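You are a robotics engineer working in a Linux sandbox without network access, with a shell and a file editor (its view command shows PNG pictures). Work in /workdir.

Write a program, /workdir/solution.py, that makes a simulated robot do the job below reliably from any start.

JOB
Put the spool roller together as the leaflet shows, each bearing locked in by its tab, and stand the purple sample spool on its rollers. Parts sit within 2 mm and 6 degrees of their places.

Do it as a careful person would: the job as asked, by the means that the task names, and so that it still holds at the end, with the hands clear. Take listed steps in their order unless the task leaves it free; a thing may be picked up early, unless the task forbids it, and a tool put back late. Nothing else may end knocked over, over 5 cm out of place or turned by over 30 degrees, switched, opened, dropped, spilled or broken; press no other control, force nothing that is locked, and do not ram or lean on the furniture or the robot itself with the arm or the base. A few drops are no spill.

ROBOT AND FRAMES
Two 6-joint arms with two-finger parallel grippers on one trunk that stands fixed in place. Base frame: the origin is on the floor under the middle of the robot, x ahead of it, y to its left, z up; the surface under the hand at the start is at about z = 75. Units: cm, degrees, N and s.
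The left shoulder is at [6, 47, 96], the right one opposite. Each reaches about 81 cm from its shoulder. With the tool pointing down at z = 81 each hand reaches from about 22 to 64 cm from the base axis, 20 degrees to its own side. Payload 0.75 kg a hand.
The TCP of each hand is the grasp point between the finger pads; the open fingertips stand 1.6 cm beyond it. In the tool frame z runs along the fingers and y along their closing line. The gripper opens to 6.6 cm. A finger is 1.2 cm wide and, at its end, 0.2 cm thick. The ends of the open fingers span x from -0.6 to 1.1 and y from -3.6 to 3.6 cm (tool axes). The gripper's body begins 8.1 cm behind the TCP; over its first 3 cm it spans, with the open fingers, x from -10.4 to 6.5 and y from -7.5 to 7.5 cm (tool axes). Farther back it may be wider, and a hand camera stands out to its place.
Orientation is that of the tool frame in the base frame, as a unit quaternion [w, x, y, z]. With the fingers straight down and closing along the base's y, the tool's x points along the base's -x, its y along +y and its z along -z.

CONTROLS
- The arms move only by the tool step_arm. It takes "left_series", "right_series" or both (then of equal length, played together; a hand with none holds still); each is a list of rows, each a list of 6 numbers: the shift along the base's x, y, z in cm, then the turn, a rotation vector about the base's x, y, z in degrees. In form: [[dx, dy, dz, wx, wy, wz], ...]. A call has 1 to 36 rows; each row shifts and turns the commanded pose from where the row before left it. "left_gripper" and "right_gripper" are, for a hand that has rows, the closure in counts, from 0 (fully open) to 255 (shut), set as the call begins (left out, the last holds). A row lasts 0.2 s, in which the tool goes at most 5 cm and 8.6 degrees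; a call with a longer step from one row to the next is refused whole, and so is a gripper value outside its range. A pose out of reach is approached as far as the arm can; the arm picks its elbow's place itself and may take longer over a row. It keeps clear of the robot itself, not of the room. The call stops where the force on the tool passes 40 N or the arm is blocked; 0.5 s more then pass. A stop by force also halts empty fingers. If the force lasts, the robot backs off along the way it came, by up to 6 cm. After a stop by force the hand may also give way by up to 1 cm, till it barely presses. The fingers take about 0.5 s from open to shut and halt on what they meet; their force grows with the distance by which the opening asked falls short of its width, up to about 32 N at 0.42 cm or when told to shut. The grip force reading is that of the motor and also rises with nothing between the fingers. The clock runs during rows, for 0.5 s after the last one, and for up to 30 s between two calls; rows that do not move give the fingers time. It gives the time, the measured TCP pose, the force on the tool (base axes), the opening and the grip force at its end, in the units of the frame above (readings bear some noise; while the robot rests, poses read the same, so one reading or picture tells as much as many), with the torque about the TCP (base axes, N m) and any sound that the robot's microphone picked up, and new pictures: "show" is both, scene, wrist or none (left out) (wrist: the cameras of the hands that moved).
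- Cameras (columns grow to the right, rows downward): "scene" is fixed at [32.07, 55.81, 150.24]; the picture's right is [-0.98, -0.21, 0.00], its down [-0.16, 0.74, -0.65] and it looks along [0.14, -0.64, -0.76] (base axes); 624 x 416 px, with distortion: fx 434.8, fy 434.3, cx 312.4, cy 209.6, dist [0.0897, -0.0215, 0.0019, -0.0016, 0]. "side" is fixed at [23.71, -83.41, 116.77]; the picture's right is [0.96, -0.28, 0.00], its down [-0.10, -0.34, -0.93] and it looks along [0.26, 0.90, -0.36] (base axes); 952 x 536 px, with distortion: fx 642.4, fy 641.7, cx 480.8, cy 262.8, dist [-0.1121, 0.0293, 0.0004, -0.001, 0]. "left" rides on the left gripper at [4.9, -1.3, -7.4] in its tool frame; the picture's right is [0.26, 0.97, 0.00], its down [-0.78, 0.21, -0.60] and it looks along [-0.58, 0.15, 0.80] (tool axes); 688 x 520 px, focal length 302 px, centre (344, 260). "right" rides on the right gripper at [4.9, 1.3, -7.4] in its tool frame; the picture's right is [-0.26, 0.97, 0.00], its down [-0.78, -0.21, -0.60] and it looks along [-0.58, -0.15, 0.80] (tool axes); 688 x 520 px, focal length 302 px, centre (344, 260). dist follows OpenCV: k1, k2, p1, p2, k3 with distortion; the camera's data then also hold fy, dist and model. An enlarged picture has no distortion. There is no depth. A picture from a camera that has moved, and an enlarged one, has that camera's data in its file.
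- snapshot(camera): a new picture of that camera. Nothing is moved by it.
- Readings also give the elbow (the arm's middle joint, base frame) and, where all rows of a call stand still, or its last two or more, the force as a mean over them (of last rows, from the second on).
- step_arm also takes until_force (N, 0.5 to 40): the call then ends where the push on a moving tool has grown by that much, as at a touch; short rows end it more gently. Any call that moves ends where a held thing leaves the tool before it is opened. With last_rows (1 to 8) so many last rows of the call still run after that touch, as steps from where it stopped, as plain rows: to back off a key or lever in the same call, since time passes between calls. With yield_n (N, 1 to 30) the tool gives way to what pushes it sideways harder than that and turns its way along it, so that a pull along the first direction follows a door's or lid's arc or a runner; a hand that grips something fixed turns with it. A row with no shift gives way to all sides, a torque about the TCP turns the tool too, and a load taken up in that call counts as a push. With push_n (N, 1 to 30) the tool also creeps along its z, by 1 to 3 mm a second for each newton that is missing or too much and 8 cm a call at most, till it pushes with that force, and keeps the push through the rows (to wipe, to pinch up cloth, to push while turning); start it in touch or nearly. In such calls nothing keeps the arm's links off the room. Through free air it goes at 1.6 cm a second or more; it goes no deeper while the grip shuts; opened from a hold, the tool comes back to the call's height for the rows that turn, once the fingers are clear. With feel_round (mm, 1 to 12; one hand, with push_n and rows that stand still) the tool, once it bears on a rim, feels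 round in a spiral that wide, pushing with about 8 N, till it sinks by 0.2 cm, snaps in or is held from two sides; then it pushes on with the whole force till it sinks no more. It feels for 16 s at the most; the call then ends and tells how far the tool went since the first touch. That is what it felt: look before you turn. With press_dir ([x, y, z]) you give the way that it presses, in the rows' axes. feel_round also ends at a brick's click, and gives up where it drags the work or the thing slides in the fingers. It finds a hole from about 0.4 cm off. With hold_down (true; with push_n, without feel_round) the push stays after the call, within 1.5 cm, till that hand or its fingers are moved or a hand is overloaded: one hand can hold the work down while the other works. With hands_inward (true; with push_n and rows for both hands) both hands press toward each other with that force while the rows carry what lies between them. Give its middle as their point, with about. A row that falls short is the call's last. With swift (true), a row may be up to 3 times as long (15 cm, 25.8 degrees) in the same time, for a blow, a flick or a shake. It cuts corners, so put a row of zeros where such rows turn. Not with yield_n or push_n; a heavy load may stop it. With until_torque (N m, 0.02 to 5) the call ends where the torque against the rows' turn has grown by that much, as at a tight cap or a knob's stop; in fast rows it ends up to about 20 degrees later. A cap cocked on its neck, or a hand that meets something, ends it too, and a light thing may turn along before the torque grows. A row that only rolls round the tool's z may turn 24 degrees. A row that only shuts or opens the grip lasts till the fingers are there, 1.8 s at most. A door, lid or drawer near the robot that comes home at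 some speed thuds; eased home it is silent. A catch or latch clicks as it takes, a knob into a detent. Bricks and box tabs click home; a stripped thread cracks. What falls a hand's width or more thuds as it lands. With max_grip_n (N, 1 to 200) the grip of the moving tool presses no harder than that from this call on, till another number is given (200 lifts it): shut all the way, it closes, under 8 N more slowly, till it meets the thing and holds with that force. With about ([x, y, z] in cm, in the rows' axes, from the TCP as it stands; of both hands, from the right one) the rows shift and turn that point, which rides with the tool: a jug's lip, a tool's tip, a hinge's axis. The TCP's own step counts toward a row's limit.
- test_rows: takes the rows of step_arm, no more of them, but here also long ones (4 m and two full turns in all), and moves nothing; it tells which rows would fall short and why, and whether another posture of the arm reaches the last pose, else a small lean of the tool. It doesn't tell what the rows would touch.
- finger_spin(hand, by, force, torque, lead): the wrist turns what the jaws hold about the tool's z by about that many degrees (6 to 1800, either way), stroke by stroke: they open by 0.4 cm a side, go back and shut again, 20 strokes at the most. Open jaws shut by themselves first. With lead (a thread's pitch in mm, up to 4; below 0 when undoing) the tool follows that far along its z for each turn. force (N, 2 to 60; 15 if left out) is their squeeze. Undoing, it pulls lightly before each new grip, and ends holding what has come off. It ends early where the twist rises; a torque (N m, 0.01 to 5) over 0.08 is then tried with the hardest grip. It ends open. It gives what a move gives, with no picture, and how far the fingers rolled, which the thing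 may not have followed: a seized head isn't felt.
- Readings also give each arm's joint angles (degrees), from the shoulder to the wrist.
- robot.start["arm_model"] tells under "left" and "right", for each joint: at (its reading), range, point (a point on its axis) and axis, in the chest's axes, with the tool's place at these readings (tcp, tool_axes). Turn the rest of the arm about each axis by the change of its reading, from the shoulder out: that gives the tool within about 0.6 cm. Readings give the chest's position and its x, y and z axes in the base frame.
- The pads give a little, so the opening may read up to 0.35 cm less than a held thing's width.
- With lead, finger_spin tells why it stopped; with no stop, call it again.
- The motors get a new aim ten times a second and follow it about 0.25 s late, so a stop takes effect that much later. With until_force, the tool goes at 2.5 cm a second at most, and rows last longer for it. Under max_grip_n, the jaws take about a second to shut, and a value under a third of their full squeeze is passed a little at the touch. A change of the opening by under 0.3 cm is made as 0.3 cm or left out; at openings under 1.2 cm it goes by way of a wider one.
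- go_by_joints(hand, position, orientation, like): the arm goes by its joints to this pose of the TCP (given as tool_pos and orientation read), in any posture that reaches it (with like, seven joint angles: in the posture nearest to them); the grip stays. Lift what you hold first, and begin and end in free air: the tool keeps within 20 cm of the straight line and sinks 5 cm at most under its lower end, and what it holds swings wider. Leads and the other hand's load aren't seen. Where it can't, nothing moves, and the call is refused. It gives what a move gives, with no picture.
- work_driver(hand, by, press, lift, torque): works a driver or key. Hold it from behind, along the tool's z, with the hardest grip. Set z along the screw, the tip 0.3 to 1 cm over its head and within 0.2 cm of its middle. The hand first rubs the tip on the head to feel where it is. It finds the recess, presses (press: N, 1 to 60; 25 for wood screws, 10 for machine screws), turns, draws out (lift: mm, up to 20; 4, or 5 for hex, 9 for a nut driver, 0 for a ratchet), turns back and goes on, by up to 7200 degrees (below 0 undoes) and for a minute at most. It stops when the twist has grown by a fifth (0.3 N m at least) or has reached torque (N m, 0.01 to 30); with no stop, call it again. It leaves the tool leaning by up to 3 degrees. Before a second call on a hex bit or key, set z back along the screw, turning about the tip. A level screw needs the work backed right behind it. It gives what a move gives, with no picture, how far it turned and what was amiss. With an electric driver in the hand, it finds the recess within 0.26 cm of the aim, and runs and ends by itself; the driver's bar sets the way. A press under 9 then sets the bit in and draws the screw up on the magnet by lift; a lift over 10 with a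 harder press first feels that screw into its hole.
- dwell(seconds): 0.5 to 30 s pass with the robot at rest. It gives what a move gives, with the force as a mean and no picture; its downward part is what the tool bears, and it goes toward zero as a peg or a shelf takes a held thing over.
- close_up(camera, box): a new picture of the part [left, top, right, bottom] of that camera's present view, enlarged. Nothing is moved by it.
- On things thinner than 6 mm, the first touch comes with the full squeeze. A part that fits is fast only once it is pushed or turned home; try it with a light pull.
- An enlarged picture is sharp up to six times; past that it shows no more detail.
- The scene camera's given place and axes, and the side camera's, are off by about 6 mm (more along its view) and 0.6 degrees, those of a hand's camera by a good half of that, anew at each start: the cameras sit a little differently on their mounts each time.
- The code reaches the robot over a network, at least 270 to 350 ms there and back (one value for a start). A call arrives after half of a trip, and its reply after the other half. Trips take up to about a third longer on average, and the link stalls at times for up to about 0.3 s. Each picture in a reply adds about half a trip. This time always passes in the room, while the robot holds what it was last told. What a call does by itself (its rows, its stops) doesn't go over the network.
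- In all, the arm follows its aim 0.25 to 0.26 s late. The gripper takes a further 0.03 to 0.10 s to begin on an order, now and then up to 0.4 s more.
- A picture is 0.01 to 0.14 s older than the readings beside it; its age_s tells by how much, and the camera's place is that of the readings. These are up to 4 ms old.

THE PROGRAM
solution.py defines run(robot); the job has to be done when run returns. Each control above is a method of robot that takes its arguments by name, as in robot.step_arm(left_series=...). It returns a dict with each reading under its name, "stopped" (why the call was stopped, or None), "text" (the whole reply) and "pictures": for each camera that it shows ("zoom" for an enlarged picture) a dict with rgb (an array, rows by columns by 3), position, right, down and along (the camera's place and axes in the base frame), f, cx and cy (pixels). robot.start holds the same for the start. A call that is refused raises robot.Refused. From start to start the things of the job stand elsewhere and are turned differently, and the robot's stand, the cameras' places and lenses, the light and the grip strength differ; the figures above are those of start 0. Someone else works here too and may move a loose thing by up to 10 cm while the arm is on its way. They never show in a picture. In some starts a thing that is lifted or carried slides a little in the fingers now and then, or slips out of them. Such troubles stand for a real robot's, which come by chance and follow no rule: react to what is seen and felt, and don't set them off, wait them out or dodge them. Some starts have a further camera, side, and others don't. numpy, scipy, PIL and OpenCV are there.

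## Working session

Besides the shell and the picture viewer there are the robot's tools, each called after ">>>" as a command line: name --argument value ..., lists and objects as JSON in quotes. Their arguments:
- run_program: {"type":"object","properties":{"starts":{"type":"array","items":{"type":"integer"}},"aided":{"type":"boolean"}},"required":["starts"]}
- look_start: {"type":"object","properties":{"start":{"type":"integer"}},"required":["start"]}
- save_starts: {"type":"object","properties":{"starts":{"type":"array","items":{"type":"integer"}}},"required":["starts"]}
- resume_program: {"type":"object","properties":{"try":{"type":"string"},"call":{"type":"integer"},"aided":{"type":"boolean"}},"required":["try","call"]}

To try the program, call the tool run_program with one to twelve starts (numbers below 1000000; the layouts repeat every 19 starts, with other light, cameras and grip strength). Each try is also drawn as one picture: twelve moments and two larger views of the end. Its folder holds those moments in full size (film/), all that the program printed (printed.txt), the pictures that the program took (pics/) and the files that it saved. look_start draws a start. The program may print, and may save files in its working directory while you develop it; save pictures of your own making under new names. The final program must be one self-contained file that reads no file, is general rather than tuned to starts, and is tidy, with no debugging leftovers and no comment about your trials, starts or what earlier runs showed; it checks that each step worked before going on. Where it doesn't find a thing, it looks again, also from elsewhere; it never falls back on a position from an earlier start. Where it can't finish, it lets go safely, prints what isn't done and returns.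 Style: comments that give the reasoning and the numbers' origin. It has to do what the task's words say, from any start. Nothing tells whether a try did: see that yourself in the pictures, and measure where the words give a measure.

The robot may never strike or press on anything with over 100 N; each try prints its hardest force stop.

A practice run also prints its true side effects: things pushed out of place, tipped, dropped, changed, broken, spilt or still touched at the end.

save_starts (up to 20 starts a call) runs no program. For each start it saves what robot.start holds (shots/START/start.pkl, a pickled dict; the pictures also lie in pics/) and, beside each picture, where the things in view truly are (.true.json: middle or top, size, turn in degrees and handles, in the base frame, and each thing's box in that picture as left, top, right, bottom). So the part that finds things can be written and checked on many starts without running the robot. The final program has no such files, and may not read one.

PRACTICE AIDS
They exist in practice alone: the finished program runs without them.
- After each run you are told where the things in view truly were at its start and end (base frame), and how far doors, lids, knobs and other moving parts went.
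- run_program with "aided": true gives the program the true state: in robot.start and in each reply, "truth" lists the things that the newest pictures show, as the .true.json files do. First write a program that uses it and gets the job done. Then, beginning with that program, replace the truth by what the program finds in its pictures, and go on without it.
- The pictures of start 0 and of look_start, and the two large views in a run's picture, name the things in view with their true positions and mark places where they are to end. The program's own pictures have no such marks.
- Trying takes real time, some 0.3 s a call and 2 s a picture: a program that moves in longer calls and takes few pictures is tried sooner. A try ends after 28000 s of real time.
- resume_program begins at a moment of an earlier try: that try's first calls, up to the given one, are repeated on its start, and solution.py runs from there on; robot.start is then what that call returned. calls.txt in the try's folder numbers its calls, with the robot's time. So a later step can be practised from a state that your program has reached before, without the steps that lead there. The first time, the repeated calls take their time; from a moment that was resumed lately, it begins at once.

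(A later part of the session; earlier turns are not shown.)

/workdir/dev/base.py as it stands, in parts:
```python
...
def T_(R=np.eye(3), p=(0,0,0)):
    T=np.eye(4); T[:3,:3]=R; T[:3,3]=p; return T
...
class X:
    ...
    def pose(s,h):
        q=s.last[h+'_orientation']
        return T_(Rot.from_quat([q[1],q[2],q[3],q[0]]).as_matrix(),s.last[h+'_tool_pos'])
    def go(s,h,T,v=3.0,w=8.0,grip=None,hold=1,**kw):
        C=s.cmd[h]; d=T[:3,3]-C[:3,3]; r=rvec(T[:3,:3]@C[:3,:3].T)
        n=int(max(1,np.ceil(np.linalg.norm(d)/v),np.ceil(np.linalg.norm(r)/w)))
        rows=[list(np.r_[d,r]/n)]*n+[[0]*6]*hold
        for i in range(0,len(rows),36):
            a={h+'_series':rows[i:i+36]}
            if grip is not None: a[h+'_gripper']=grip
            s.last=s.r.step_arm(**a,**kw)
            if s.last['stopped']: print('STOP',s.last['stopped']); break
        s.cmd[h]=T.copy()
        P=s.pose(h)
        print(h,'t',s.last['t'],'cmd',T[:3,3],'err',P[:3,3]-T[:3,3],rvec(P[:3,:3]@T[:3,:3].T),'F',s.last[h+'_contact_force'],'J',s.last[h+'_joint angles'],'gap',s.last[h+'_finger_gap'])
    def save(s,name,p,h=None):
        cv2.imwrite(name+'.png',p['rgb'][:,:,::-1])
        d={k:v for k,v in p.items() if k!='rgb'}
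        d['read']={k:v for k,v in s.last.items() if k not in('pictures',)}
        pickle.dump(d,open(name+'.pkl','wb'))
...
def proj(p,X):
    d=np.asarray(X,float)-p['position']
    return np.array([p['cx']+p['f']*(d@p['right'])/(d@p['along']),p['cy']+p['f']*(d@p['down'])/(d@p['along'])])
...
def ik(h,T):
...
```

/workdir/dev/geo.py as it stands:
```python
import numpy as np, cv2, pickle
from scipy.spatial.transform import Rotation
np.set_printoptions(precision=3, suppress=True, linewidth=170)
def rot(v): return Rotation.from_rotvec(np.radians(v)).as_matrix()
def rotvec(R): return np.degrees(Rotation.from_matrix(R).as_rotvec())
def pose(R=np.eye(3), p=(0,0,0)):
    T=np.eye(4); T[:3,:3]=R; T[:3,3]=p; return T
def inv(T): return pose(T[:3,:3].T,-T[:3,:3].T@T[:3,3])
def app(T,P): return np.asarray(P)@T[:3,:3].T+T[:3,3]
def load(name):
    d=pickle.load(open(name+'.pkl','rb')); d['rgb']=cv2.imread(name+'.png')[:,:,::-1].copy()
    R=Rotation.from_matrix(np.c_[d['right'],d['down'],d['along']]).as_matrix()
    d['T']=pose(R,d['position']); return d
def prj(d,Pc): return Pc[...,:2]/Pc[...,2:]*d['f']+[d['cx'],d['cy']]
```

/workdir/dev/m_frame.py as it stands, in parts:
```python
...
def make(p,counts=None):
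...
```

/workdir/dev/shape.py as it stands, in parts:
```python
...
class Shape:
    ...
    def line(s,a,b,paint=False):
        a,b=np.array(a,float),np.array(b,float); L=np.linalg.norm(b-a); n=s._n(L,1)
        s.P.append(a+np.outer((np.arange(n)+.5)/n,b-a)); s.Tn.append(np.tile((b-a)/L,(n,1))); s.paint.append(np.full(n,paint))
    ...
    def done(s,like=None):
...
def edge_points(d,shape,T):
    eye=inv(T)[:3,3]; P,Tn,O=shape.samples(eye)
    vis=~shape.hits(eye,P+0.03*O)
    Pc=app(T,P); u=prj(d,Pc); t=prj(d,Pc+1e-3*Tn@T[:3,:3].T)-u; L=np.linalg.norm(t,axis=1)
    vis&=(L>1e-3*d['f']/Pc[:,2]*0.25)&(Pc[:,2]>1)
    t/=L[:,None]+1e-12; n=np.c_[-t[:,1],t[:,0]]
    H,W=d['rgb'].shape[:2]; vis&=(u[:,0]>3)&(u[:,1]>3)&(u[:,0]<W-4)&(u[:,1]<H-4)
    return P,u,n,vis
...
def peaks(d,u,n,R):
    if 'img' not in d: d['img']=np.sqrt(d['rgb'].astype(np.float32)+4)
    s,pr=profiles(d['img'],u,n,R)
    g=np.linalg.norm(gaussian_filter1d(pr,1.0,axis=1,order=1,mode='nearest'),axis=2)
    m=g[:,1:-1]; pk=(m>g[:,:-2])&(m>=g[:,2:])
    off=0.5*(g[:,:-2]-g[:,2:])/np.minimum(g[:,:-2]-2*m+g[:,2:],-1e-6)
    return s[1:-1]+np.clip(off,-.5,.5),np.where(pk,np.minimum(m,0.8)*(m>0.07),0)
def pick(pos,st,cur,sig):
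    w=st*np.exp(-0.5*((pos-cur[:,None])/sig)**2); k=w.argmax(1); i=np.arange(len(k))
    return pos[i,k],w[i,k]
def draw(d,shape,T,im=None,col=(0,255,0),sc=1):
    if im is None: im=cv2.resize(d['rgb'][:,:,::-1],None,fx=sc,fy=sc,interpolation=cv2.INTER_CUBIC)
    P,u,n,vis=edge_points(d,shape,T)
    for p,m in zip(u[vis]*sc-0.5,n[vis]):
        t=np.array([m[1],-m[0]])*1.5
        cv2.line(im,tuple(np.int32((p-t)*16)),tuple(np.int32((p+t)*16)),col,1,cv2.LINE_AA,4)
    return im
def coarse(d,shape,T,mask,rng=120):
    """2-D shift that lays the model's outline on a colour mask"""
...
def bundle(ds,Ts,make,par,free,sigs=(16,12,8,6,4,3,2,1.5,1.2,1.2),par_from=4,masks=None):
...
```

>>> run_program --starts '[1,5]' --aided true

```text
start 1: the program ran to its end; ended at 173 s after 135 calls; force stops 0; side effects: none; picture: runs/005_start1/film.png
truly, at the start (base frame, cm): roller base middle [55.2, 6.9, 75.7], turned 79.0 degrees; side frame middle [45.3, 22.1, 77.9], turned 88.0 degrees; roller middle [51.8, 30.2, 76.7], turned -92.0 degrees; small bearing middle [40.5, 27.6, 76.5], turned -92.0 degrees; locking tab middle [40.2, 32.4, 77.2], turned -92.0 degrees; small bearing middle [45.5, 27.4, 76.5], turned -92.0 degrees; locking tab middle [45.7, 32.2, 77.2], turned -92.0 degrees; side frame middle [46.4, -9.5, 77.9], turned -86.0 degrees; roller middle [53.1, -17.5, 76.7], turned -86.0 degrees; small bearing middle [41.7, -15.2, 76.5], turned -86.0 degrees; locking tab middle [41.6, -20.0, 77.2], turned -86.0 degrees; small bearing middle [45.7, -16.8, 76.5], turned 98.0 degrees; locking tab middle [48.8, -24.0, 75.9], turned -21.0 degrees; filament guide middle [46.0, 42.4, 77.7], turned -92.0 degrees; sample spool middle [47.9,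 -30.6, 82.0], turned -86.0 degrees; roller tray middle [45.7, 34.4, 75.6], turned -92.0 degrees
truly, at the end (base frame, cm): roller base middle [55.2, 6.9, 75.7], turned 79.0 degrees; side frame middle [45.3, 22.1, 77.9], turned 88.0 degrees; roller middle [51.8, 30.2, 76.7], turned -92.0 degrees; small bearing middle [40.5, 27.6, 76.5], turned -92.0 degrees; locking tab middle [40.2, 32.4, 77.2], turned -92.0 degrees; small bearing middle [45.5, 27.4, 76.5], turned -92.0 degrees; locking tab middle [45.7, 32.2, 77.2], turned -92.0 degrees; side frame middle [46.4, -9.5, 77.9], turned -86.0 degrees; roller middle [53.1, -17.5, 76.7], turned -86.0 degrees; small bearing middle [41.7, -15.2, 76.5], turned -86.0 degrees; locking tab middle [41.6, -20.0, 77.2], turned -86.0 degrees; small bearing middle [45.7, -16.8, 76.5], turned 98.0 degrees; locking tab middle [48.8, -24.0, 75.9], turned -21.0 degrees; filament guide middle [46.0, 42.4, 77.7], turned -92.0 degrees; sample spool middle [47.9, -30.6, 82.0], turned -86.0 degrees; roller tray middle [45.7, 34.4, 75.6], turned -92.0 degrees
.8, 28.0, 0.0, 94.2, 1.5, 58.6, -40.0] gap 6.61
left t 146.6 cmd [44.13 23.78 83.7 ] err [-0.23  0.11  0.03] [-0.7   1.6  -0.64] F [-0.8, 0.3, -0.3] J [30.8, 28.0, 0.0, 94.2, 1.5, 58.9, -40.0] gap 6.61
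left t 148.1 cmd [44.13 23.78 83.7 ] err [-0.25  0.11  0.03] [-0.62  1.53 -0.22] F [-0.6, 0.6, 0.1] J [30.8, 28.0, 0.0, 94.2, 1.6, 58.9, -38.8] gap 6.61
left t 149.6 cmd [44.13 23.78 83.7 ] err [-0.28  0.12  0.03] [-0.66  1.69 -0.33] F [-1.4, 0.0, -1.2] J [30.8, 28.0, 0.0, 94.2, 1.6, 59.0, -38.2] gap 6.61
left t 151.1 cmd [44.13 23.78 83.7 ] err [-0.2   0.14  0.02] [-0.48  1.56 -0.16] F [0.2, -0.7, 0.9] J [30.8, 28.1, 0.0, 94.1, 1.4, 58.9, -37.2] gap 6.61
left t 153.2 cmd [44.13 23.78 83.7 ] err [-0.23  0.15  0.02] [-0.57  1.62  0.12] F [-0.2, 0.2, -0.1] J [30.8, 28.1, 0.0, 94.2, 1.4, 58.9, -37.5] gap 6.61
left t 154.7 cmd [44.13 23.78 83.7 ] err [-0.26  0.15  0.01] [-0.4   1.66  0.37] F [-0.7, 1.7, 0.5] J [30.8, 28.1, 0.0, 94.1, 1.4, 59.0, -37.8] gap 6.61
left t 156.7 cmd [44.13 23.78 83.7 ] err [-0.33  0.09 -0.01] [-0.58  1.79  0.08] F [-1.5, 0.2, 0.4] J [30.8, 28.1, 0.0, 94.1, 1.7, 59.1, -38.8] gap 6.61
left t 158.2 cmd [44.13 23.78 83.7 ] err [-0.27  0.12 -0.  ] [-0.54  1.63  0.59] F [-0.4, -0.5, 0.0] J [30.8, 28.1, 0.0, 94.1, 1.5, 59.0, -38.8] gap 6.61
left t 159.8 cmd [44.13 23.78 83.7 ] err [-0.3   0.13 -0.  ] [-0.47  1.73  0.36] F [-0.9, 0.8, 1.0] J [30.8, 28.1, 0.0, 94.1, 1.5, 59.1, -39.6] gap 6.61
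left t 161.9 cmd [44.13 23.78 83.7 ] err [-0.26  0.1  -0.  ] [-0.59  1.54  0.13] F [0.3, 0.3, -0.1] J [30.8, 28.1, 0.0, 94.1, 1.5, 59.0, -40.8] gap 6.61
left t 163.4 cmd [44.13 23.78 83.7 ] err [-0.31  0.16  0.01] [-0.47  1.89  0.46] F [-0.1, 1.4, 0.2] J [30.8, 28.1, 0.0, 94.1, 1.5, 59.2, -41.1] gap 6.61
left t 164.8 cmd [44.13 23.78 83.7 ] err [-0.21  0.08  0.01] [-0.63  1.46  0.09] F [1.0, -0.1, -1.0] J [30.8, 28.1, 0.0, 94.1, 1.5, 58.8, -43.0] gap 6.61
left t 167.0 cmd [44.13 23.78 83.7 ] err [-0.25  0.09  0.01] [-0.57  1.55 -0.5 ] F [0.8, 0.6, -0.6] J [30.8, 28.1, 0.0, 94.1, 1.6, 58.9, -42.9] gap 6.61
left t 168.5 cmd [44.13 23.78 83.7 ] err [-0.29  0.08 -0.02] [-0.61  1.71 -0.68] F [-0.8, 1.0, 0.2] J [30.8, 28.1, 0.0, 94.1, 1.6, 59.0, -42.3] gap 6.61
left t 170.7 cmd [44.13 23.78 83.7 ] err [-0.31  0.08 -0.01] [-0.62  1.7  -0.35] F [-1.0, 1.6, 0.2] J [30.8, 28.1, 0.0, 94.1, 1.6, 59.1, -41.2] gap 6.61
left t 172.2 cmd [44.13 23.78 83.7 ] err [-0.27  0.13 -0.01] [-0.47  1.73 -0.21] F [0.5, 0.5, 0.3] J [30.8, 28.1, 0.0, 94.1, 1.4, 59.1, -40.2] gap 6.61

start 5: the program ran to its end; ended at 88 s after 58 calls; force stops 0; side effects: none; picture: runs/005_start5/film.png
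truly, at the start (base frame, cm): roller base middle [41.5, -13.9, 75.7], turned -107.0 degrees; side frame middle [43.7, 0.8, 77.9], turned 89.0 degrees; roller middle [50.0, 9.0, 76.7], turned -91.0 degrees; small bearing middle [38.7, 6.2, 76.5], turned -91.0 degrees; locking tab middle [38.4, 11.0, 77.2], turned -91.0 degrees; small bearing middle [43.7, 6.1, 76.5], turned -91.0 degrees; locking tab middle [43.9, 10.9, 77.2], turned -91.0 degrees; side frame middle [41.0, -29.1, 77.9], turned -87.0 degrees; roller middle [47.6, -37.2, 76.7], turned -87.0 degrees; small bearing middle [36.2, -34.7, 76.5], turned -87.0 degrees; locking tab middle [36.0, -39.5, 77.2], turned -87.0 degrees; small bearing middle [41.2, -34.4, 76.5], turned -87.0 degrees; locking tab middle [41.5, -39.2, 77.2], turned -87.0 degrees; filament guide middle [44.1, 21.1, 77.7], turned -91.0 degrees; sample spool middle [42.1, -50.2, 82.0], turned -87.0 degrees; roller tray middle [43.9, 13.1, 75.6], turned -91.0 degrees
truly, at the end (base frame, cm): roller base middle [37.3, -13.8, 75.7], turned -106.0 degrees; side frame middle [43.7, 0.8, 77.9], turned 89.0 degrees; roller middle [50.0, 9.0, 76.7], turned -91.0 degrees; small bearing middle [38.7, 6.2, 76.5], turned -91.0 degrees; locking tab middle [38.4, 11.0, 77.2], turned -91.0 degrees; small bearing middle [43.7, 6.1, 76.5], turned -91.0 degrees; locking tab middle [43.9, 10.9, 77.2], turned -91.0 degrees; side frame middle [41.0, -29.1, 77.9], turned -87.0 degrees; roller middle [47.6, -37.2, 76.7], turned -87.0 degrees; small bearing middle [36.2, -34.7, 76.5], turned -87.0 degrees; locking tab middle [36.0, -39.5, 77.2], turned -87.0 degrees; small bearing middle [41.2, -34.4, 76.5], turned -87.0 degrees; locking tab middle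 [41.5, -39.2, 77.2], turned -87.0 degrees; filament guide middle [44.1, 21.1, 77.7], turned -91.0 degrees; sample spool middle [42.1, -50.2, 82.0], turned -87.0 degrees; leaflet middle [72.6, -16.5, 91.9], turned -90.0 degrees
.] err [-0.39  0.05  0.44] [-0.8   0.23 -0.57] F [-4.1, 2.1, 0.2] J [29.9, 21.6, 0.0, 94.7, 0.9, 63.5, 28.9] gap 6.6
left t 49.4 cmd [44. 25. 88.] err [-0.33  0.11  0.41] [-0.46  0.34 -0.34] F [-4.1, 2.3, -0.4] J [29.9, 21.8, 0.0, 94.4, 0.6, 63.8, 29.3] gap 5.0
left t 52.8 cmd [44. 25. 88.] err [-0.26  0.05  0.43] [-0.57  0.23 -0.23] F [-3.2, 1.9, -0.3] J [29.9, 21.8, 0.0, 94.3, 0.7, 63.7, 29.3] gap 3.5
left t 56.4 cmd [44. 25. 88.] err [-0.33  0.08  0.48] [-0.46  0.46 -0.23] F [-3.8, 3.1, 0.0] J [29.9, 21.9, 0.0, 94.2, 0.8, 64.2, 29.2] gap 2.2
left t 59.6 cmd [44. 25. 88.] err [-0.24 -0.01  0.51] [-0.8   0.34 -0.23] F [-2.2, 0.5, 0.6] J [29.9, 21.9, 0.0, 94.1, 1.0, 63.9, 29.2] gap 1.2
left t 63.1 cmd [44. 25. 88.] err [-0.18  0.07  0.47] [-0.46  0.23 -0.34] F [-2.3, 0.5, 0.4] J [29.8, 21.9, 0.0, 94.1, 0.6, 63.9, 29.2] gap 0.0
left t 66.7 cmd [ 35.  30. 104.] err [ 0.1  -0.1  -0.08] [-0.23  1.15  0.34] F [0.1, 1.3, -1.8] J [30.0, -3.4, 0.0, 98.0, 0.7, 86.2, 30.2] gap 0.0
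right t 68.8 cmd [ 52.  -13.9  85.7] err [-0.38 -0.16 -0.61] [-0.69  0.34 -0.34] F [-6.2, -3.7, -1.1] J [35.9, 50.7, 0.0, 49.5, -0.4, 80.5, 36.3] gap 0.0
right t 70.9 cmd [ 52.  -13.9  77.6] err [-0.21  0.01 -0.05] [-0.46 -0.11 -0.23] F [0.2, 0.0, 1.9] J [36.0, 56.5, 0.0, 53.2, -0.3, 70.5, 36.3] gap 0.0
right t 73.5 cmd [ 51.  -13.9  77.6] err [ 0.08 -0.51 -0.91] [-0.69  0.23 -0.34] F [7.4, 3.9, 0.4] J [36.0, 55.5, 0.0, 56.9, -0.4, 68.2, 36.4] gap 0.0
right t 75.5 cmd [ 50.  -13.9  77.6] err [ 0.28 -0.81 -0.92] [-0.46 -0.11 -0.57] F [7.7, 4.0, 1.6] J [36.3, 53.3, 0.0, 61.3, -0.4, 65.6, 36.9] gap 0.0
right t 77.6 cmd [ 49.  -13.9  77.6] err [ 0.51 -0.94 -0.92] [-0.46 -0.11 -0.69] F [7.8, 2.2, 0.5] J [36.6, 51.8, 0.0, 64.3, -0.4, 64.1, 37.4] gap 0.0
right t 79.7 cmd [ 48.  -13.9  77.6] err [ 0.57 -1.04 -0.83] [-0.46 -0.23 -0.8 ] F [7.6, 3.4, 1.1] J [37.2, 50.1, 0.0, 67.7, -0.5, 62.4, 38.1] gap 0.0
right t 81.7 cmd [ 47.  -13.9  77.6] err [ 0.46 -0.98 -0.9 ] [-0.57  0.   -0.8 ] F [7.2, 2.5, 0.5] J [37.9, 48.6, 0.0, 70.7, -0.5, 61.1, 38.9] gap 0.0
right t 83.8 cmd [ 46.  -13.9  77.6] err [ 0.63 -0.93 -0.82] [-0.46 -0.11 -0.8 ] F [7.1, 2.2, 0.0] J [38.5, 47.2, 0.0, 73.3, -0.5, 59.7, 39.5] gap 0.0
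right t 85.9 cmd [ 45.  -13.9  77.6] err [ 0.68 -0.97 -0.72] [-0.34 -0.34 -0.8 ] F [7.0, 2.3, 1.6] J [39.2, 45.6, 0.0, 76.3, -0.5, 58.1, 40.2] gap 0.0
right t 88.2 cmd [ 47.5 -13.9  87.7] err [-0.52 -0.32 -1.92] [-1.49  1.26 -0.11] F [0.5, 0.9, -2.0] J [38.8, 41.8, 0.0, 64.9, -0.3, 75.2, 38.8] gap 0.0
```

```bash
cd /workdir/dev; cat > a1.py <<'E'
from shape import *
import m_frame
exec(open('base.py').read()); exec(open('e3.py').read())
np.set_printoptions(precision=2, suppress=True, linewidth=170)
log=pickle.load(open('../runs/005_start1/log.pkl','rb'))
par=pickle.load(open('frame_fit.pkl','rb'))[1]; sh=m_frame.make(par).done()
W=pose(rot([0,0,-2]),[45.3-0.023,22.1-0.65,75.4])
import os,io,contextlib
def readT(r,h='left'):
    q=r[h+'_orientation']; return T_(Rot.from_quat([q[1],q[2],q[3],q[0]]).as_matrix(),r[h+'_tool_pos'])
q0=ik('left',log[8][0]); T=None; ix=[0,1,3,4,5,6]; e0=None
for i,(C,r) in enumerate(log):
    qc=ik('left',C); qr=ik('left',readT(r)); j=ix[i//16]
    s=f"j{j} cmd {qc[j]-q0[j]:5.2f} read {qr[j]-q0[j]:5.2f} all-err {(qr-qc)[ix]}"
    f=f'../runs/005_start1/k{i}'
    if os.path.exists(f+'.png'):
        d=load(f); c=d['rgb'].astype(float); m=(c[...,0]>1.6*c[...,1])&(c[...,0]>60)
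        Tc=d['T'].copy(); Tc[:3,:3]=rot([2.5,1,-4])@Tc[:3,:3]; Tc[:3,3]+=[.6,0,.1]
        with contextlib.redirect_stdout(io.StringIO()):
            T=bundle([d],[coarse(d,sh,inv(Tc)@W,m)],m_frame.make,par,[],sigs=(10,8,5,3,2,1.5,1.2),masks=[cv2.dilate(cv2.erode(((c.max(2)<70)&~m).astype(np.uint8),np.ones((25,25))),np.ones((33,33)))>0])[0][0]
        X=W@inv(T)@inv(d['T'])@readT(r); e=(ik('left',X)-qr)[ix]; p=X[:3,3]-readT(r)[:3,3]
        if e0 is None: e0=e; p0=p; print(e0,p0)
        s+=f' true-read {e-e0} {p-p0}'
    if i%16 not in(0,2,7,10) : print(s)
print(np.array(log[0][1]['left_joint angles'])-ik('left',readT(log[0][1])))
E
python3 a1.py; cd ../runs/005_start5; python3 - <<'E'
import cv2,numpy as np
g=lambda f:np.clip((cv2.imread(f)/255.)**0.5*255,0,255).astype(np.uint8)
a=[cv2.resize(g(f+'.png'),None,fx=.7,fy=.7,interpolation=cv2.INTER_AREA) for f in 'o0z o2z o4z o5z o6z o1z own2 own4 own4z'.split()]
cv2.imwrite('/tmp/m.png',np.vstack([np.hstack(a[i:i+3]) for i in(0,3,6)]))
E
```

```text
j0 cmd  0.60 read -0.04 all-err [-0.64 -0.31 -0.07  1.44  0.93 -0.84]
[ 0.3   1.5  -2.36 -2.36  3.33 -2.38] [ 0.24  0.41 -0.1 ]
j0 cmd  1.20 read  0.39 all-err [-0.81 -0.09 -0.11  1.69  1.   -1.38] true-read [0. 0. 0. 0. 0. 0.] [0. 0. 0.]
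j0 cmd  0.96 read  0.39 all-err [-0.57 -0.08 -0.08  1.69  0.96 -1.37]
j0 cmd  0.72 read  0.38 all-err [-0.34 -0.08 -0.06  1.69  0.93 -1.38] true-read [ 0.02 -0.02  0.04 -0.01 -0.04  0.03] [-0.01 -0.01  0.  ]
j0 cmd  0.48 read  0.12 all-err [-0.36 -0.06 -0.07  1.69  0.93 -1.55]
j0 cmd  0.00 read -0.32 all-err [-0.32 -0.01 -0.05  1.68  0.86 -1.51] true-read [ 0.04 -0.05  0.01  0.03 -0.03  0.07] [-0.01 -0.04  0.03]
j0 cmd -0.30 read -0.74 all-err [-0.44  0.08 -0.18  1.8   1.04 -1.58]
j0 cmd -1.20 read -1.65 all-err [-0.45 -0.04 -0.01  1.79  1.   -1.57] true-read [-0.02 -0.02  0.01  0.14 -0.09 -0.07] [-0.   -0.03  0.01]
j0 cmd -0.90 read -1.71 all-err [-0.81 -0.03 -0.01  1.67  0.86 -1.41]
j0 cmd -0.60 read -1.49 all-err [-0.89  0.03 -0.09  1.66  0.99 -1.34] true-read [-0.02 -0.08  0.03  0.13 -0.07 -0.03] [-0.01 -0.03  0.05]
j0 cmd -0.30 read -1.08 all-err [-0.78  0.   -0.11  1.63  1.37 -1.25]
j0 cmd  0.00 read -0.62 all-err [-0.62 -0.04 -0.02  1.51  1.2  -1.22] true-read [-0.01 -0.04  0.    0.05 -0.04  0.01] [ 0.01 -0.01  0.03]
j1 cmd  0.80 read  0.39 all-err [-0.56 -0.41 -0.2   1.74  1.42 -1.11]
j1 cmd  1.60 read  0.90 all-err [-0.61 -0.7   0.01  1.74  0.82 -1.24] true-read [-0.    0.01 -0.08 -0.   -0.01  0.09] [ 0.04 -0.02  0.03]
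j1 cmd  1.28 read  0.98 all-err [-0.6  -0.3  -0.04  1.72  1.01 -1.22]
j1 cmd  0.96 read  0.95 all-err [-0.56 -0.01  0.03  1.7   1.2  -1.1 ] true-read [ 0.04  0.02 -0.11 -0.02  0.05  0.13] [ 0.02 -0.03  0.03]
j1 cmd  0.64 read  0.90 all-err [-0.57  0.26  0.07  1.73  0.88 -1.14]
j1 cmd  0.00 read  0.85 all-err [-0.55  0.85  0.06  1.6   0.92 -1.2 ] true-read [-0.03  0.01 -0.06  0.1   0.   -0.02] [ 0.02 -0.02  0.02]
j1 cmd -0.40 read  0.63 all-err [-0.62  1.03 -0.04  1.6   1.13 -1.26]
j1 cmd -1.60 read -0.90 all-err [-0.57  0.7   0.1   1.51  0.55 -1.15] true-read [ 0.01  0.02 -0.04  0.05 -0.05  0.03] [ 0.02 -0.04 -0.  ]
j1 cmd -1.20 read -0.91 all-err [-0.59  0.29  0.17  1.57  1.19 -1.2 ]
j1 cmd -0.80 read -0.81 all-err [-0.57 -0.01  0.04  1.62  0.77 -1.21] true-read [ 0.02  0.01 -0.04  0.01 -0.05  0.07] [ 0.02 -0.04  0.01]
j1 cmd -0.40 read -0.86 all-err [-0.53 -0.46  0.17  1.49  0.67 -1.11]
j1 cmd  0.00 read -0.37 all-err [-0.48 -0.37  0.09  1.57  0.85 -0.94] true-read [-0.02 -0.04  0.01  0.07 -0.06 -0.02] [ 0.01 -0.01  0.03]
j3 cmd  1.00 read  0.79 all-err [-0.55 -0.16 -0.21  1.64  0.74 -1.13]
j3 cmd  2.00 read  1.67 all-err [-0.56 -0.17 -0.33  1.65  1.25 -1.24] true-read [-0.03  0.02 -0.08  0.08  0.04 -0.06] [ 0.04 -0.01  0.04]
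j3 cmd  1.60 read  1.65 all-err [-0.55 -0.14  0.05  1.64  1.36 -1.22]
j3 cmd  1.20 read  1.66 all-err [-0.54 -0.17  0.46  1.67  1.03 -1.08] true-read [-0.03  0.02 -0.08  0.1   0.08 -0.08] [ 0.02 -0.02  0.04]
j3 cmd  0.80 read  1.27 all-err [-0.55 -0.16  0.47  1.69  1.19 -1.09]
j3 cmd  0.00 read  0.04 all-err [-0.49 -0.16  0.04  1.77  1.39 -1.31] true-read [ 0.03  0.02 -0.11  0.05  0.07  0.04] [ 0.01 -0.05  0.04]
j3 cmd -0.50 read -0.27 all-err [-0.53 -0.15  0.23  1.55  1.11 -1.39]
j3 cmd -2.00 read -1.95 all-err [-0.49 -0.1   0.05  1.4   1.34 -1.26] true-read [ 0.03  0.04 -0.12  0.08  0.02 -0.03] [ 0.01 -0.06  0.01]
j3 cmd -1.50 read -2.02 all-err [-0.56 -0.06 -0.52  1.56  1.15 -1.4 ]
j3 cmd -1.00 read -1.52 all-err [-0.54 -0.07 -0.52  1.77  1.25 -1.35] true-read [-0.   -0.01 -0.07  0.07  0.02 -0.02] [ 0.   -0.03  0.03]
j3 cmd -0.50 read -1.03 all-err [-0.55 -0.03 -0.53  1.63  0.94 -1.45]
j3 cmd  0.00 read -0.74 all-err [-0.54 -0.   -0.74  1.68  1.43 -1.47] true-read [ 0.   -0.01 -0.    0.   -0.05  0.05] [ 0.01 -0.01  0.01]
j4 cmd  2.00 read  3.30 all-err [-0.53  0.   -0.46  1.3   1.26 -1.38]
j4 cmd  4.00 read  5.45 all-err [-0.54  0.01 -0.27  1.45  1.21 -1.45] true-read [ 0.03  0.04 -0.12 -0.06  0.07  0.14] [-0.02 -0.04 -0.02]
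j4 cmd  3.20 read  4.78 all-err [-0.51 -0.07 -0.11  1.58  1.08 -1.16]
j4 cmd  2.40 read  3.95 all-err [-0.54  0.03 -0.25  1.55  1.29 -1.16] true-read [ 0.01  0.   -0.05  0.03  0.03  0.03] [-0.02 -0.03  0.  ]
j4 cmd  1.60 read  3.15 all-err [-0.52  0.03 -0.23  1.55  1.22 -1.14]
j4 cmd  0.00 read  1.80 all-err [-0.54  0.03 -0.25  1.8   1.15 -1.45] true-read [-0.   -0.01 -0.04  0.04 -0.    0.01] [ 0.01 -0.02  0.02]
j4 cmd -1.00 read  0.73 all-err [-0.56  0.03 -0.21  1.73  1.04 -1.31]
j4 cmd -4.00 read -2.27 all-err [-0.53  0.02 -0.15  1.73  1.24 -1.27] true-read [-0.05 -0.04 -0.02  0.17 -0.02 -0.18] [ 0.05 -0.    0.08]
j4 cmd -3.00 read -1.45 all-err [-0.51  0.03 -0.27  1.55  1.29 -1.52]
j4 cmd -2.00 read -0.63 all-err [-0.5   0.   -0.17  1.37  1.16 -1.36] true-read [ 0.02 -0.04 -0.    0.08 -0.06 -0.01] [ 0.03 -0.03  0.06]
j4 cmd -1.00 read  0.44 all-err [-0.51  0.07 -0.31  1.44  1.31 -1.45]
j4 cmd  0.00 read  1.51 all-err [-0.55  0.08 -0.29  1.51  1.36 -1.55] true-read [ 0.01  0.01 -0.07  0.07  0.01 -0.01] [ 0.01 -0.04  0.03]
j5 cmd  1.50 read  2.51 all-err [-0.49  0.09 -0.31  1.53  1.01 -1.48]
j5 cmd  3.00 read  3.60 all-err [-0.54  0.13 -0.29  1.54  0.6  -1.44] true-read [ 0.01  0.04 -0.08  0.04 -0.01  0.  ] [ 0.03 -0.02  0.04]
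j5 cmd  2.40 read  3.81 all-err [-0.5   0.12 -0.26  1.52  1.41 -1.55]
j5 cmd  1.80 read  2.85 all-err [-0.53  0.07 -0.17  1.49  1.05 -1.25] true-read [ 0.03 -0.   -0.05  0.02 -0.01  0.05] [ 0.02 -0.03  0.05]
j5 cmd  1.20 read  2.61 all-err [-0.56  0.17 -0.38  1.52  1.41 -1.29]
j5 cmd  0.00 read  1.39 all-err [-0.55  0.12 -0.25  1.5   1.39 -1.38] true-read [-0.01 -0.04 -0.03  0.04  0.01  0.01] [ 0.01 -0.01  0.05]
j5 cmd -0.75 read  0.45 all-err [-0.52  0.11 -0.22  1.6   1.2  -1.25]
j5 cmd -3.00 read -1.86 all-err [-0.5   0.09 -0.18  1.7   1.14 -1.39] true-read [-0.03 -0.05 -0.03  0.11 -0.02 -0.07] [ 0.   -0.05  0.01]
j5 cmd -2.25 read -1.24 all-err [-0.52  0.15 -0.3   1.64  1.01 -1.3 ]
j5 cmd -1.50 read -0.21 all-err [-0.53  0.1  -0.25  1.53  1.29 -1.4 ] true-read [ 0.03 -0.06 -0.01  0.02 -0.03  0.06] [-0.01 -0.04  0.03]
j5 cmd -0.75 read  0.34 all-err [-0.56  0.14 -0.25  1.61  1.09 -1.46]
j5 cmd  0.00 read  0.94 all-err [-0.55  0.16 -0.31  1.55  0.94 -1.32] true-read [ 0.01 -0.03 -0.02  0.05 -0.02  0.04] [ 0.   -0.03  0.03]
j6 cmd  1.50 read -0.07 all-err [-0.54  0.11 -0.23  1.54  1.14 -1.57]
j6 cmd  3.00 read  1.54 all-err [-0.56  0.21 -0.39  1.41  1.28 -1.46] true-read [ 0.02 -0.03  0.01  0.05 -0.06  0.04] [-0.   -0.03  0.02]
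j6 cmd  2.40 read  1.11 all-err [-0.6   0.17 -0.32  1.54  1.26 -1.29]
j6 cmd  1.80 read  0.92 all-err [-0.53  0.2  -0.35  1.4   1.37 -0.88] true-read [ 0.01  0.   -0.07  0.04 -0.01  0.03] [ 0.02 -0.03  0.03]
j6 cmd  1.20 read -0.10 all-err [-0.52  0.19 -0.28  1.65  1.34 -1.3 ]
j6 cmd  0.00 read -0.95 all-err [-0.52  0.19 -0.3   1.51  1.36 -0.95] true-read [ 0.03 -0.05 -0.02  0.03 -0.01  0.06] [ 0.   -0.03  0.06]
j6 cmd -0.75 read -1.94 all-err [-0.52  0.14 -0.23  1.52  1.12 -1.19]
j6 cmd -3.00 read -4.23 all-err [-0.53  0.17 -0.3   1.51  1.07 -1.23] true-read [ 0.06 -0.04 -0.06 -0.04  0.07  0.14] [-0.01 -0.04  0.06]
j6 cmd -2.25 read -4.05 all-err [-0.51  0.17 -0.3   1.5   1.18 -1.8 ]
j6 cmd -1.50 read -3.55 all-err [-0.52  0.22 -0.31  1.62  1.27 -2.05] true-read [ 0.07 -0.03 -0.04  0.01  0.02  0.09] [-0.01 -0.05  0.05]
j6 cmd -0.75 read -2.47 all-err [-0.51  0.18 -0.26  1.64  1.25 -1.72]
j6 cmd  0.00 read -1.53 all-err [-0.54  0.24 -0.38  1.5   1.39 -1.53] true-read [ 0.01 -0.01 -0.07  0.05 -0.01  0.04] [ 0.02 -0.04  0.04]
[-0.06  0.11  0.   -0.08  0.06 -0.08 -0.11]
```

View /tmp/m.png

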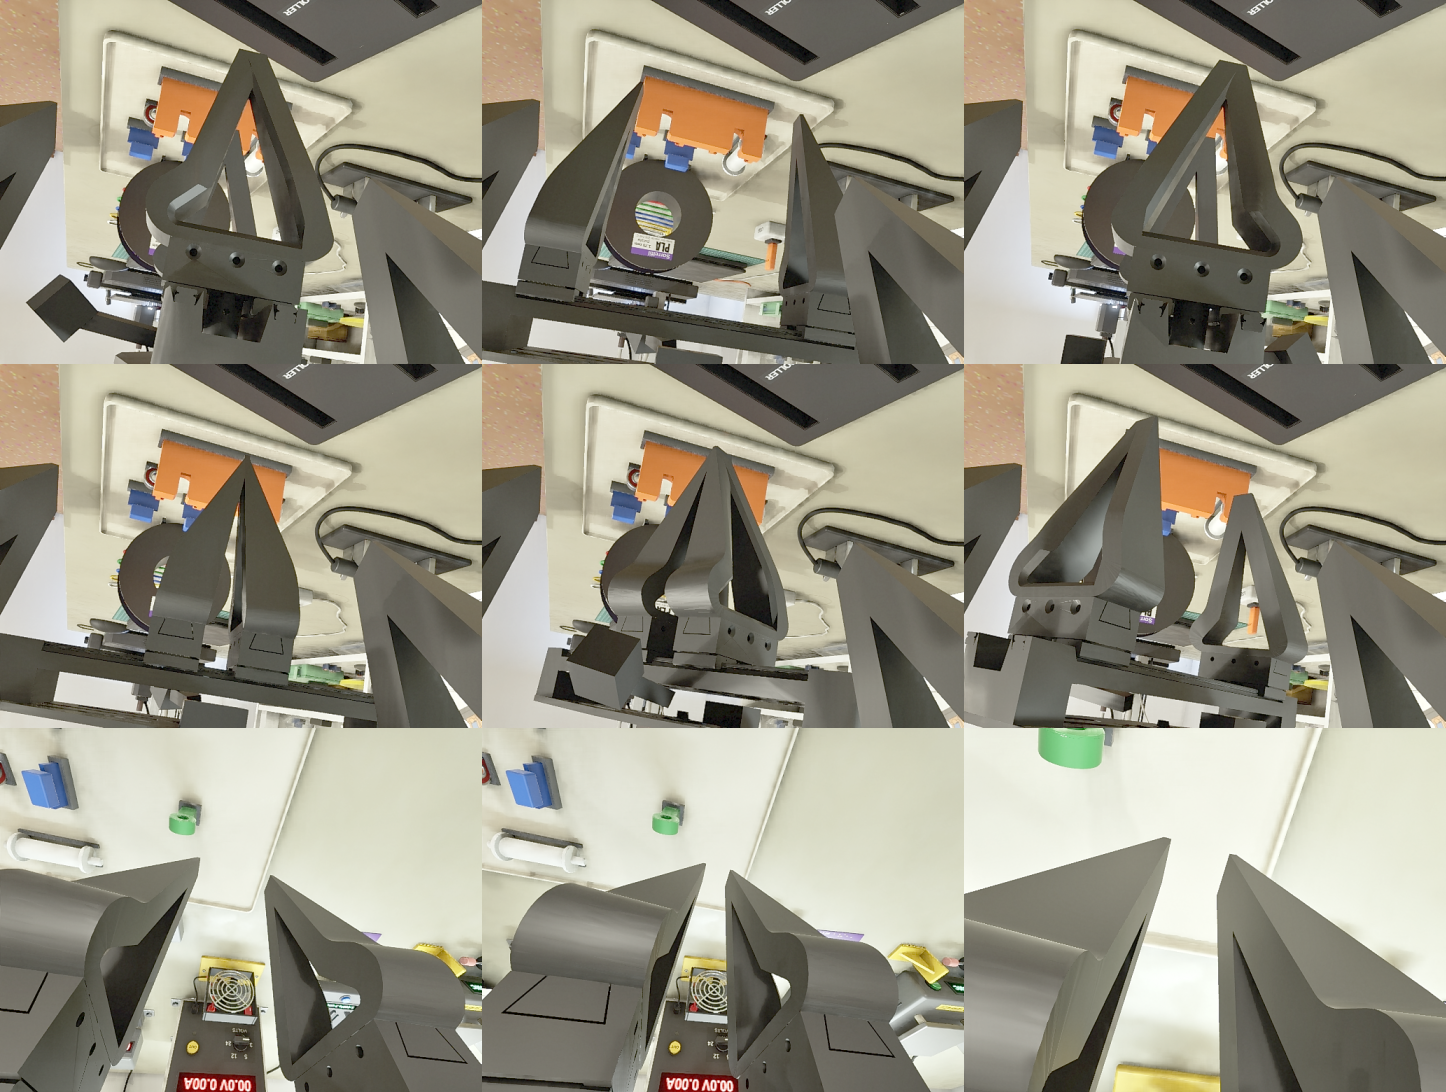

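```bash
cd /workdir/dev; cat > m_fing.py <<'E'
from shape import *
from scipy.spatial import ConvexHull
import base as B
def qT(r,h):
    q=r[h+'_orientation']; return pose(Rotation.from_quat([q[1],q[2],q[3],q[0]]).as_matrix(),r[h+'_tool_pos'])
def make(p,gap,counts=None):
    s=Shape(0.12,counts); zb=-2.5
    for m in(-1,1):
        A=np.array([[p['x1'],p['y0'],1.6],[p['x0'],p['y0'],1.6],[p['x0'],p['t'],1.6],[p['x1'],p['t'],1.6]])
        C=np.array([[p['xa'],p['ya'],zb],[p['xb'],p['ya'],zb],[p['xb2'],p['yd'],zb],[p['xa2'],p['yc'],zb]])
        for Q in(A,C): Q[:,1]=m*(Q[:,1]+gap/2)
        e=ConvexHull(np.vstack([A,C])).equations; s.pieces.append((np.c_[e[:,:3],-e[:,3]],None))
        for i in range(4): s.line(A[i],A[i-1],True); s.line(A[i],C[i],True)
    return s
par=dict(x1=.5,x0=-.2,y0=0.,t=.2,xa=2.0,xb=-1.7,xa2=2.0,xb2=-1.7,ya=.05,yc=1.6,yd=1.6)
items=[]
for s in range(19):
    st=pickle.load(open(f'../shots/{s}/start.pkl','rb'))
    for h in('left','right'):
        d=dict(st['pictures'][h]); d['T']=pose(Rotation.from_matrix(np.c_[d['right'],d['down'],d['along']]).as_matrix(),d['position'])
        items.append((d,inv(d['T'])@qT(st,h),st[h+'_finger_gap'],f'{s}{h}',(.3,.35)))
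for h in('left','right'):
    Ts=np.array([inv(i[1]) for i in items if i[3].endswith(h)]); print(h,Ts[:,:3,3].mean(0),Ts[:,:3,3].std(0),np.round(Rotation.from_matrix(Ts[:,:3,:3]).mean().as_matrix().T,4).tolist(), Ts[:,:3,:3].std(0).max())
print([round(i[0]['f']) for i in items])
for i in range(6):
    d=load(f'../runs/005_start5/own{i}z'); items.append((d,inv(d['T'])@qT(d['read'],'left'),d['read']['left_finger_gap'],'5left',(.3,.35)))
for i in range(8):
    d=load(f'../runs/005_start5/o{i}z'); items.append((d,inv(d['T'])@qT(d['read'],'right'),d['read']['right_finger_gap'],f'o{i}',(2,5)))
groups=sorted({i[3] for i in items}); off={g:np.eye(4) for g in groups}; pri={i[3]:i[4] for i in items}
def dark(d):
    g=d['rgb'].astype(float).max(2); return g<75
for g in groups:
    d,T,gap,_,_=[i for i in items if i[3]==g][-1]
    if g[0]=='o':
        T2=coarse(d,make(par,gap).done(),T,dark(d)); off[g]=T2@inv(T)
free=list(par)
for it,sig in enumerate((14,14,12,10,10,8,8,6,6,5,4,4,3,3,2,2,1.5,1.2)):
    N=6*len(groups)+len(free); obs=[]; cache={}
    for d,T0,gap,g,_ in items:
        gap=round(gap,1) if gap>6.5 else gap
        if gap not in cache:
            sh=make(par,gap).done(); cache[gap]=sh,[make({**par,k:par[k]+1e-3},gap,sh.made).done(sh) for k in free]
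        sh,var=cache[gap]; T=off[g]@T0
        P,u,n,vis=edge_points(d,sh,T)
        if g[0]!='o': vis&=P[:,2]>-1.0
        P,u,n=P[vis],u[vis],n[vis]; J=[]
        for k in range(6):
            e=np.zeros(6); e[k]=1e-3; J.append(((prj(d,app(pose(rot(e[3:]),e[:3])@T,P))-u)*n).sum(1)/1e-3)
        for v in var: J.append(((prj(d,app(T,v.pts[vis]))-u)*n).sum(1)/1e-3)
        k=groups.index(g); obs.append((np.r_[6*k:6*k+6,N-len(free):N],np.array(J).T)+peaks(d,u,n,int(2.5*sig)+3))
    x=np.zeros(N)
    for _ in range(5):
        A=np.zeros((N,N)); b=np.zeros(N); A[-len(free):,-len(free):]=np.eye(len(free))*(3000 if it<3 else 100)*sig; rms=[]
        for k,g in enumerate(groups):
            w=np.repeat(1/np.array(pri[g])**2,3)*sig**2*3; ix=np.arange(6*k,6*k+6); A[ix,ix]+=w; b[ix]-=w*np.r_[off[g][:3,3],rotvec(off[g][:3,:3])]
        for ix,J,pos,st in obs:
            r,w=pick(pos,st**2,J@x[ix],sig); A[np.ix_(ix,ix)]+=J.T@(J*w[:,None]); b[ix]+=J.T@(w*r); rms.append(np.sqrt((w*(r-J@x[ix])**2).sum()/w.sum()))
        x=np.linalg.solve(A,b)
    for k,g in enumerate(groups): off[g]=pose(rot(x[6*k+3:6*k+6]),x[6*k:6*k+3])@off[g]
    for k,v in zip(free,x[-len(free):]): par[k]+=v
print(np.round(rms,2)); print({k:round(float(v),3) for k,v in par.items()})
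O=np.array([np.r_[off[g][:3,3],rotvec(off[g][:3,:3])] for g in groups if g[0]!='o']); print(O.mean(0),O.std(0),np.abs(O).max(0))
ims=[]
for k in(0,39,42,44,46,49):
    d,T0,gap,g,_=items[k]; d=dict(d,rgb=np.uint8((d['rgb']/255.)**.5*255)); ims.append(cv2.resize(draw(d,make(par,gap).done(),off[g]@T0,col=(0,0,255)),None,fx=.7,fy=.7,interpolation=cv2.INTER_AREA))
cv2.imwrite('/tmp/m.png',np.vstack([np.hstack(ims[:3]),np.hstack(ims[3:])]))
E
time python3 m_fing.py
```

```text
left [ 4.86 -1.27 -7.4 ] [0.02 0.02 0.01] [[0.2563, 0.9666, 0.0001], [-0.7756, 0.2057, -0.5967], [-0.5768, 0.1528, 0.8024]] 0.0012712861129661184
right [ 4.85  1.26 -7.42] [0.1  0.07 0.02] [[-0.2566, 0.9665, -0.0004], [-0.7755, -0.2061, -0.5968], [-0.5769, -0.1528, 0.8024]] 0.0011345558150695145
[302, 302, 302, 302, 302, 302, 302, 302, 302, 302, 302, 302, 302, 302, 302, 302, 302, 302, 302, 302, 302, 302, 302, 302, 302, 302, 302, 302, 302, 302, 302, 302, 302, 302, 302, 302, 302, 302]
[0.63 0.58 0.5  0.69 0.63 0.63 0.52 0.53 0.61 0.53 0.78 0.57 0.56 0.54 0.62 0.53 0.55 0.5  0.51 0.53 0.58 0.48 0.56 0.43 0.47 0.5  0.55 0.54 0.56 0.5  0.5
 0.45 0.64 0.56 0.54 0.5  0.79 0.68 1.05 0.95 0.7  0.84 0.96 1.2  0.57 0.51 0.81 0.64 1.   0.67 0.67 0.83]
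{'x1': 0.84, 'x0': -0.187, 'y0': -0.005, 't': 0.006, 'xa': 2.159, 'xb': -1.692, 'xa2': 1.601, 'xb2': -1.257, 'ya': 0.415, 'yc': 2.068, 'yd': 1.687}
[-0.01  0.   -0.03 -0.03 -0.03  0.02] [0.15 0.22 0.33 0.1  0.12 0.31] [0.39 0.76 0.85 0.35 0.3  0.6 ]
real	0m4.688s
user	0m4.685s
sys	0m0.481s
```

View /tmp/m.png

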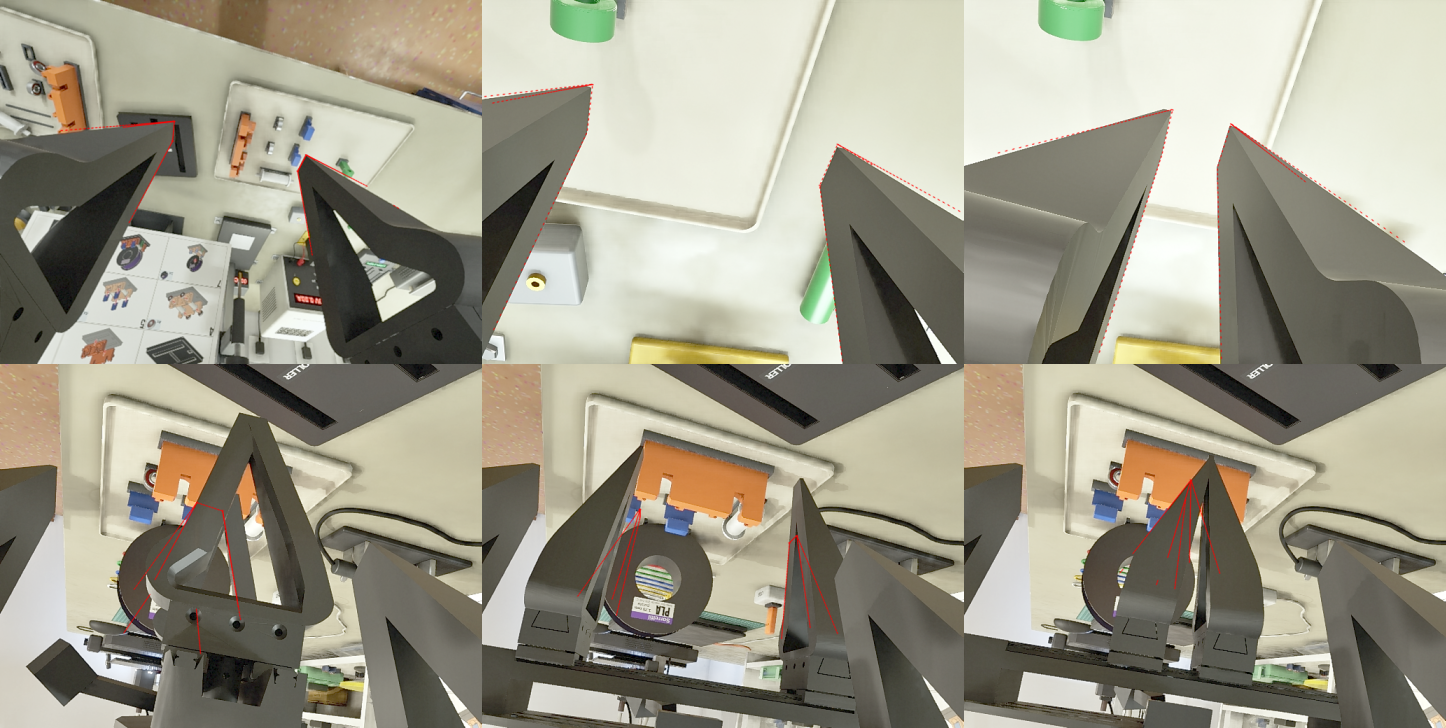

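```bash
cd /workdir/dev; python3 - <<'E'
s=open('m_fing.py').read()
s=s.replace("""        T2=coarse(d,make(par,gap).done(),T,dark(d)); off[g]=T2@inv(T)""","""        tips={0:[(351,70)],1:[(268,77),(408,186)],2:[(227,117),(456,163)],4:[(381,88)],5:[(353,133)],6:[(336,120)]}
        d5,T5=items[44+5][:2]; c=app(T5,[.35,0,1.6]); want=np.r_[(np.array(tips[5][0])-[d5['cx'],d5['cy']])/d5['f'],1]*c[2]
        off[g]=pose(p=want-c)""")
s=s.replace("x1=.5,x0=-.2,y0=0.,t=.2,xa=2.0,xb=-1.7,xa2=2.0,xb2=-1.7,ya=.05,yc=1.6,yd=1.6","x1=.84,x0=-.19,y0=0.,t=.08,xa=2.15,xb=-1.7,xa2=1.9,xb2=-1.6,ya=.3,yc=1.6,yd=1.6").replace("f'o{i}',(2,5)","f'o{i}',(1.5,3)")
s=s.replace("(14,14,12,10,10,8,8,6,6,5,4,4,3,3,2,2,1.5,1.2)","(14,14,14,14,12,12,10,10,10,8,8,8,6,6,6,5,5,4,4,3,3,2,2,1.5,1.2)")
open('m_fing.py','w').write(s)
E
python3 m_fing.py | tail -4
```

```text
[0.53 0.7  0.46 0.66 0.55 0.56 0.46 0.54 0.5  0.45 0.79 0.5  0.46 0.47 0.56 0.49 0.49 0.51 0.42 0.45 0.53 0.48 0.51 0.68 0.44 0.45 0.5  0.52 0.52 0.51 0.46
 0.41 0.66 0.54 0.46 0.46 0.55 0.59 1.1  0.95 0.56 0.64 0.88 1.14 0.32 0.38 0.52 0.38 0.46 0.69 0.49 0.38]
{'x1': 0.845, 'x0': -0.156, 'y0': -0.002, 't': 0.11, 'xa': 2.231, 'xb': -1.576, 'xa2': 1.596, 'xb2': -1.647, 'ya': 0.37, 'yc': 1.995, 'yd': 1.92}
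[-0.01 -0.01 -0.01 -0.03 -0.03  0.06] [0.16 0.18 0.33 0.13 0.1  0.28] [0.4  0.41 0.82 0.54 0.26 0.48]
```

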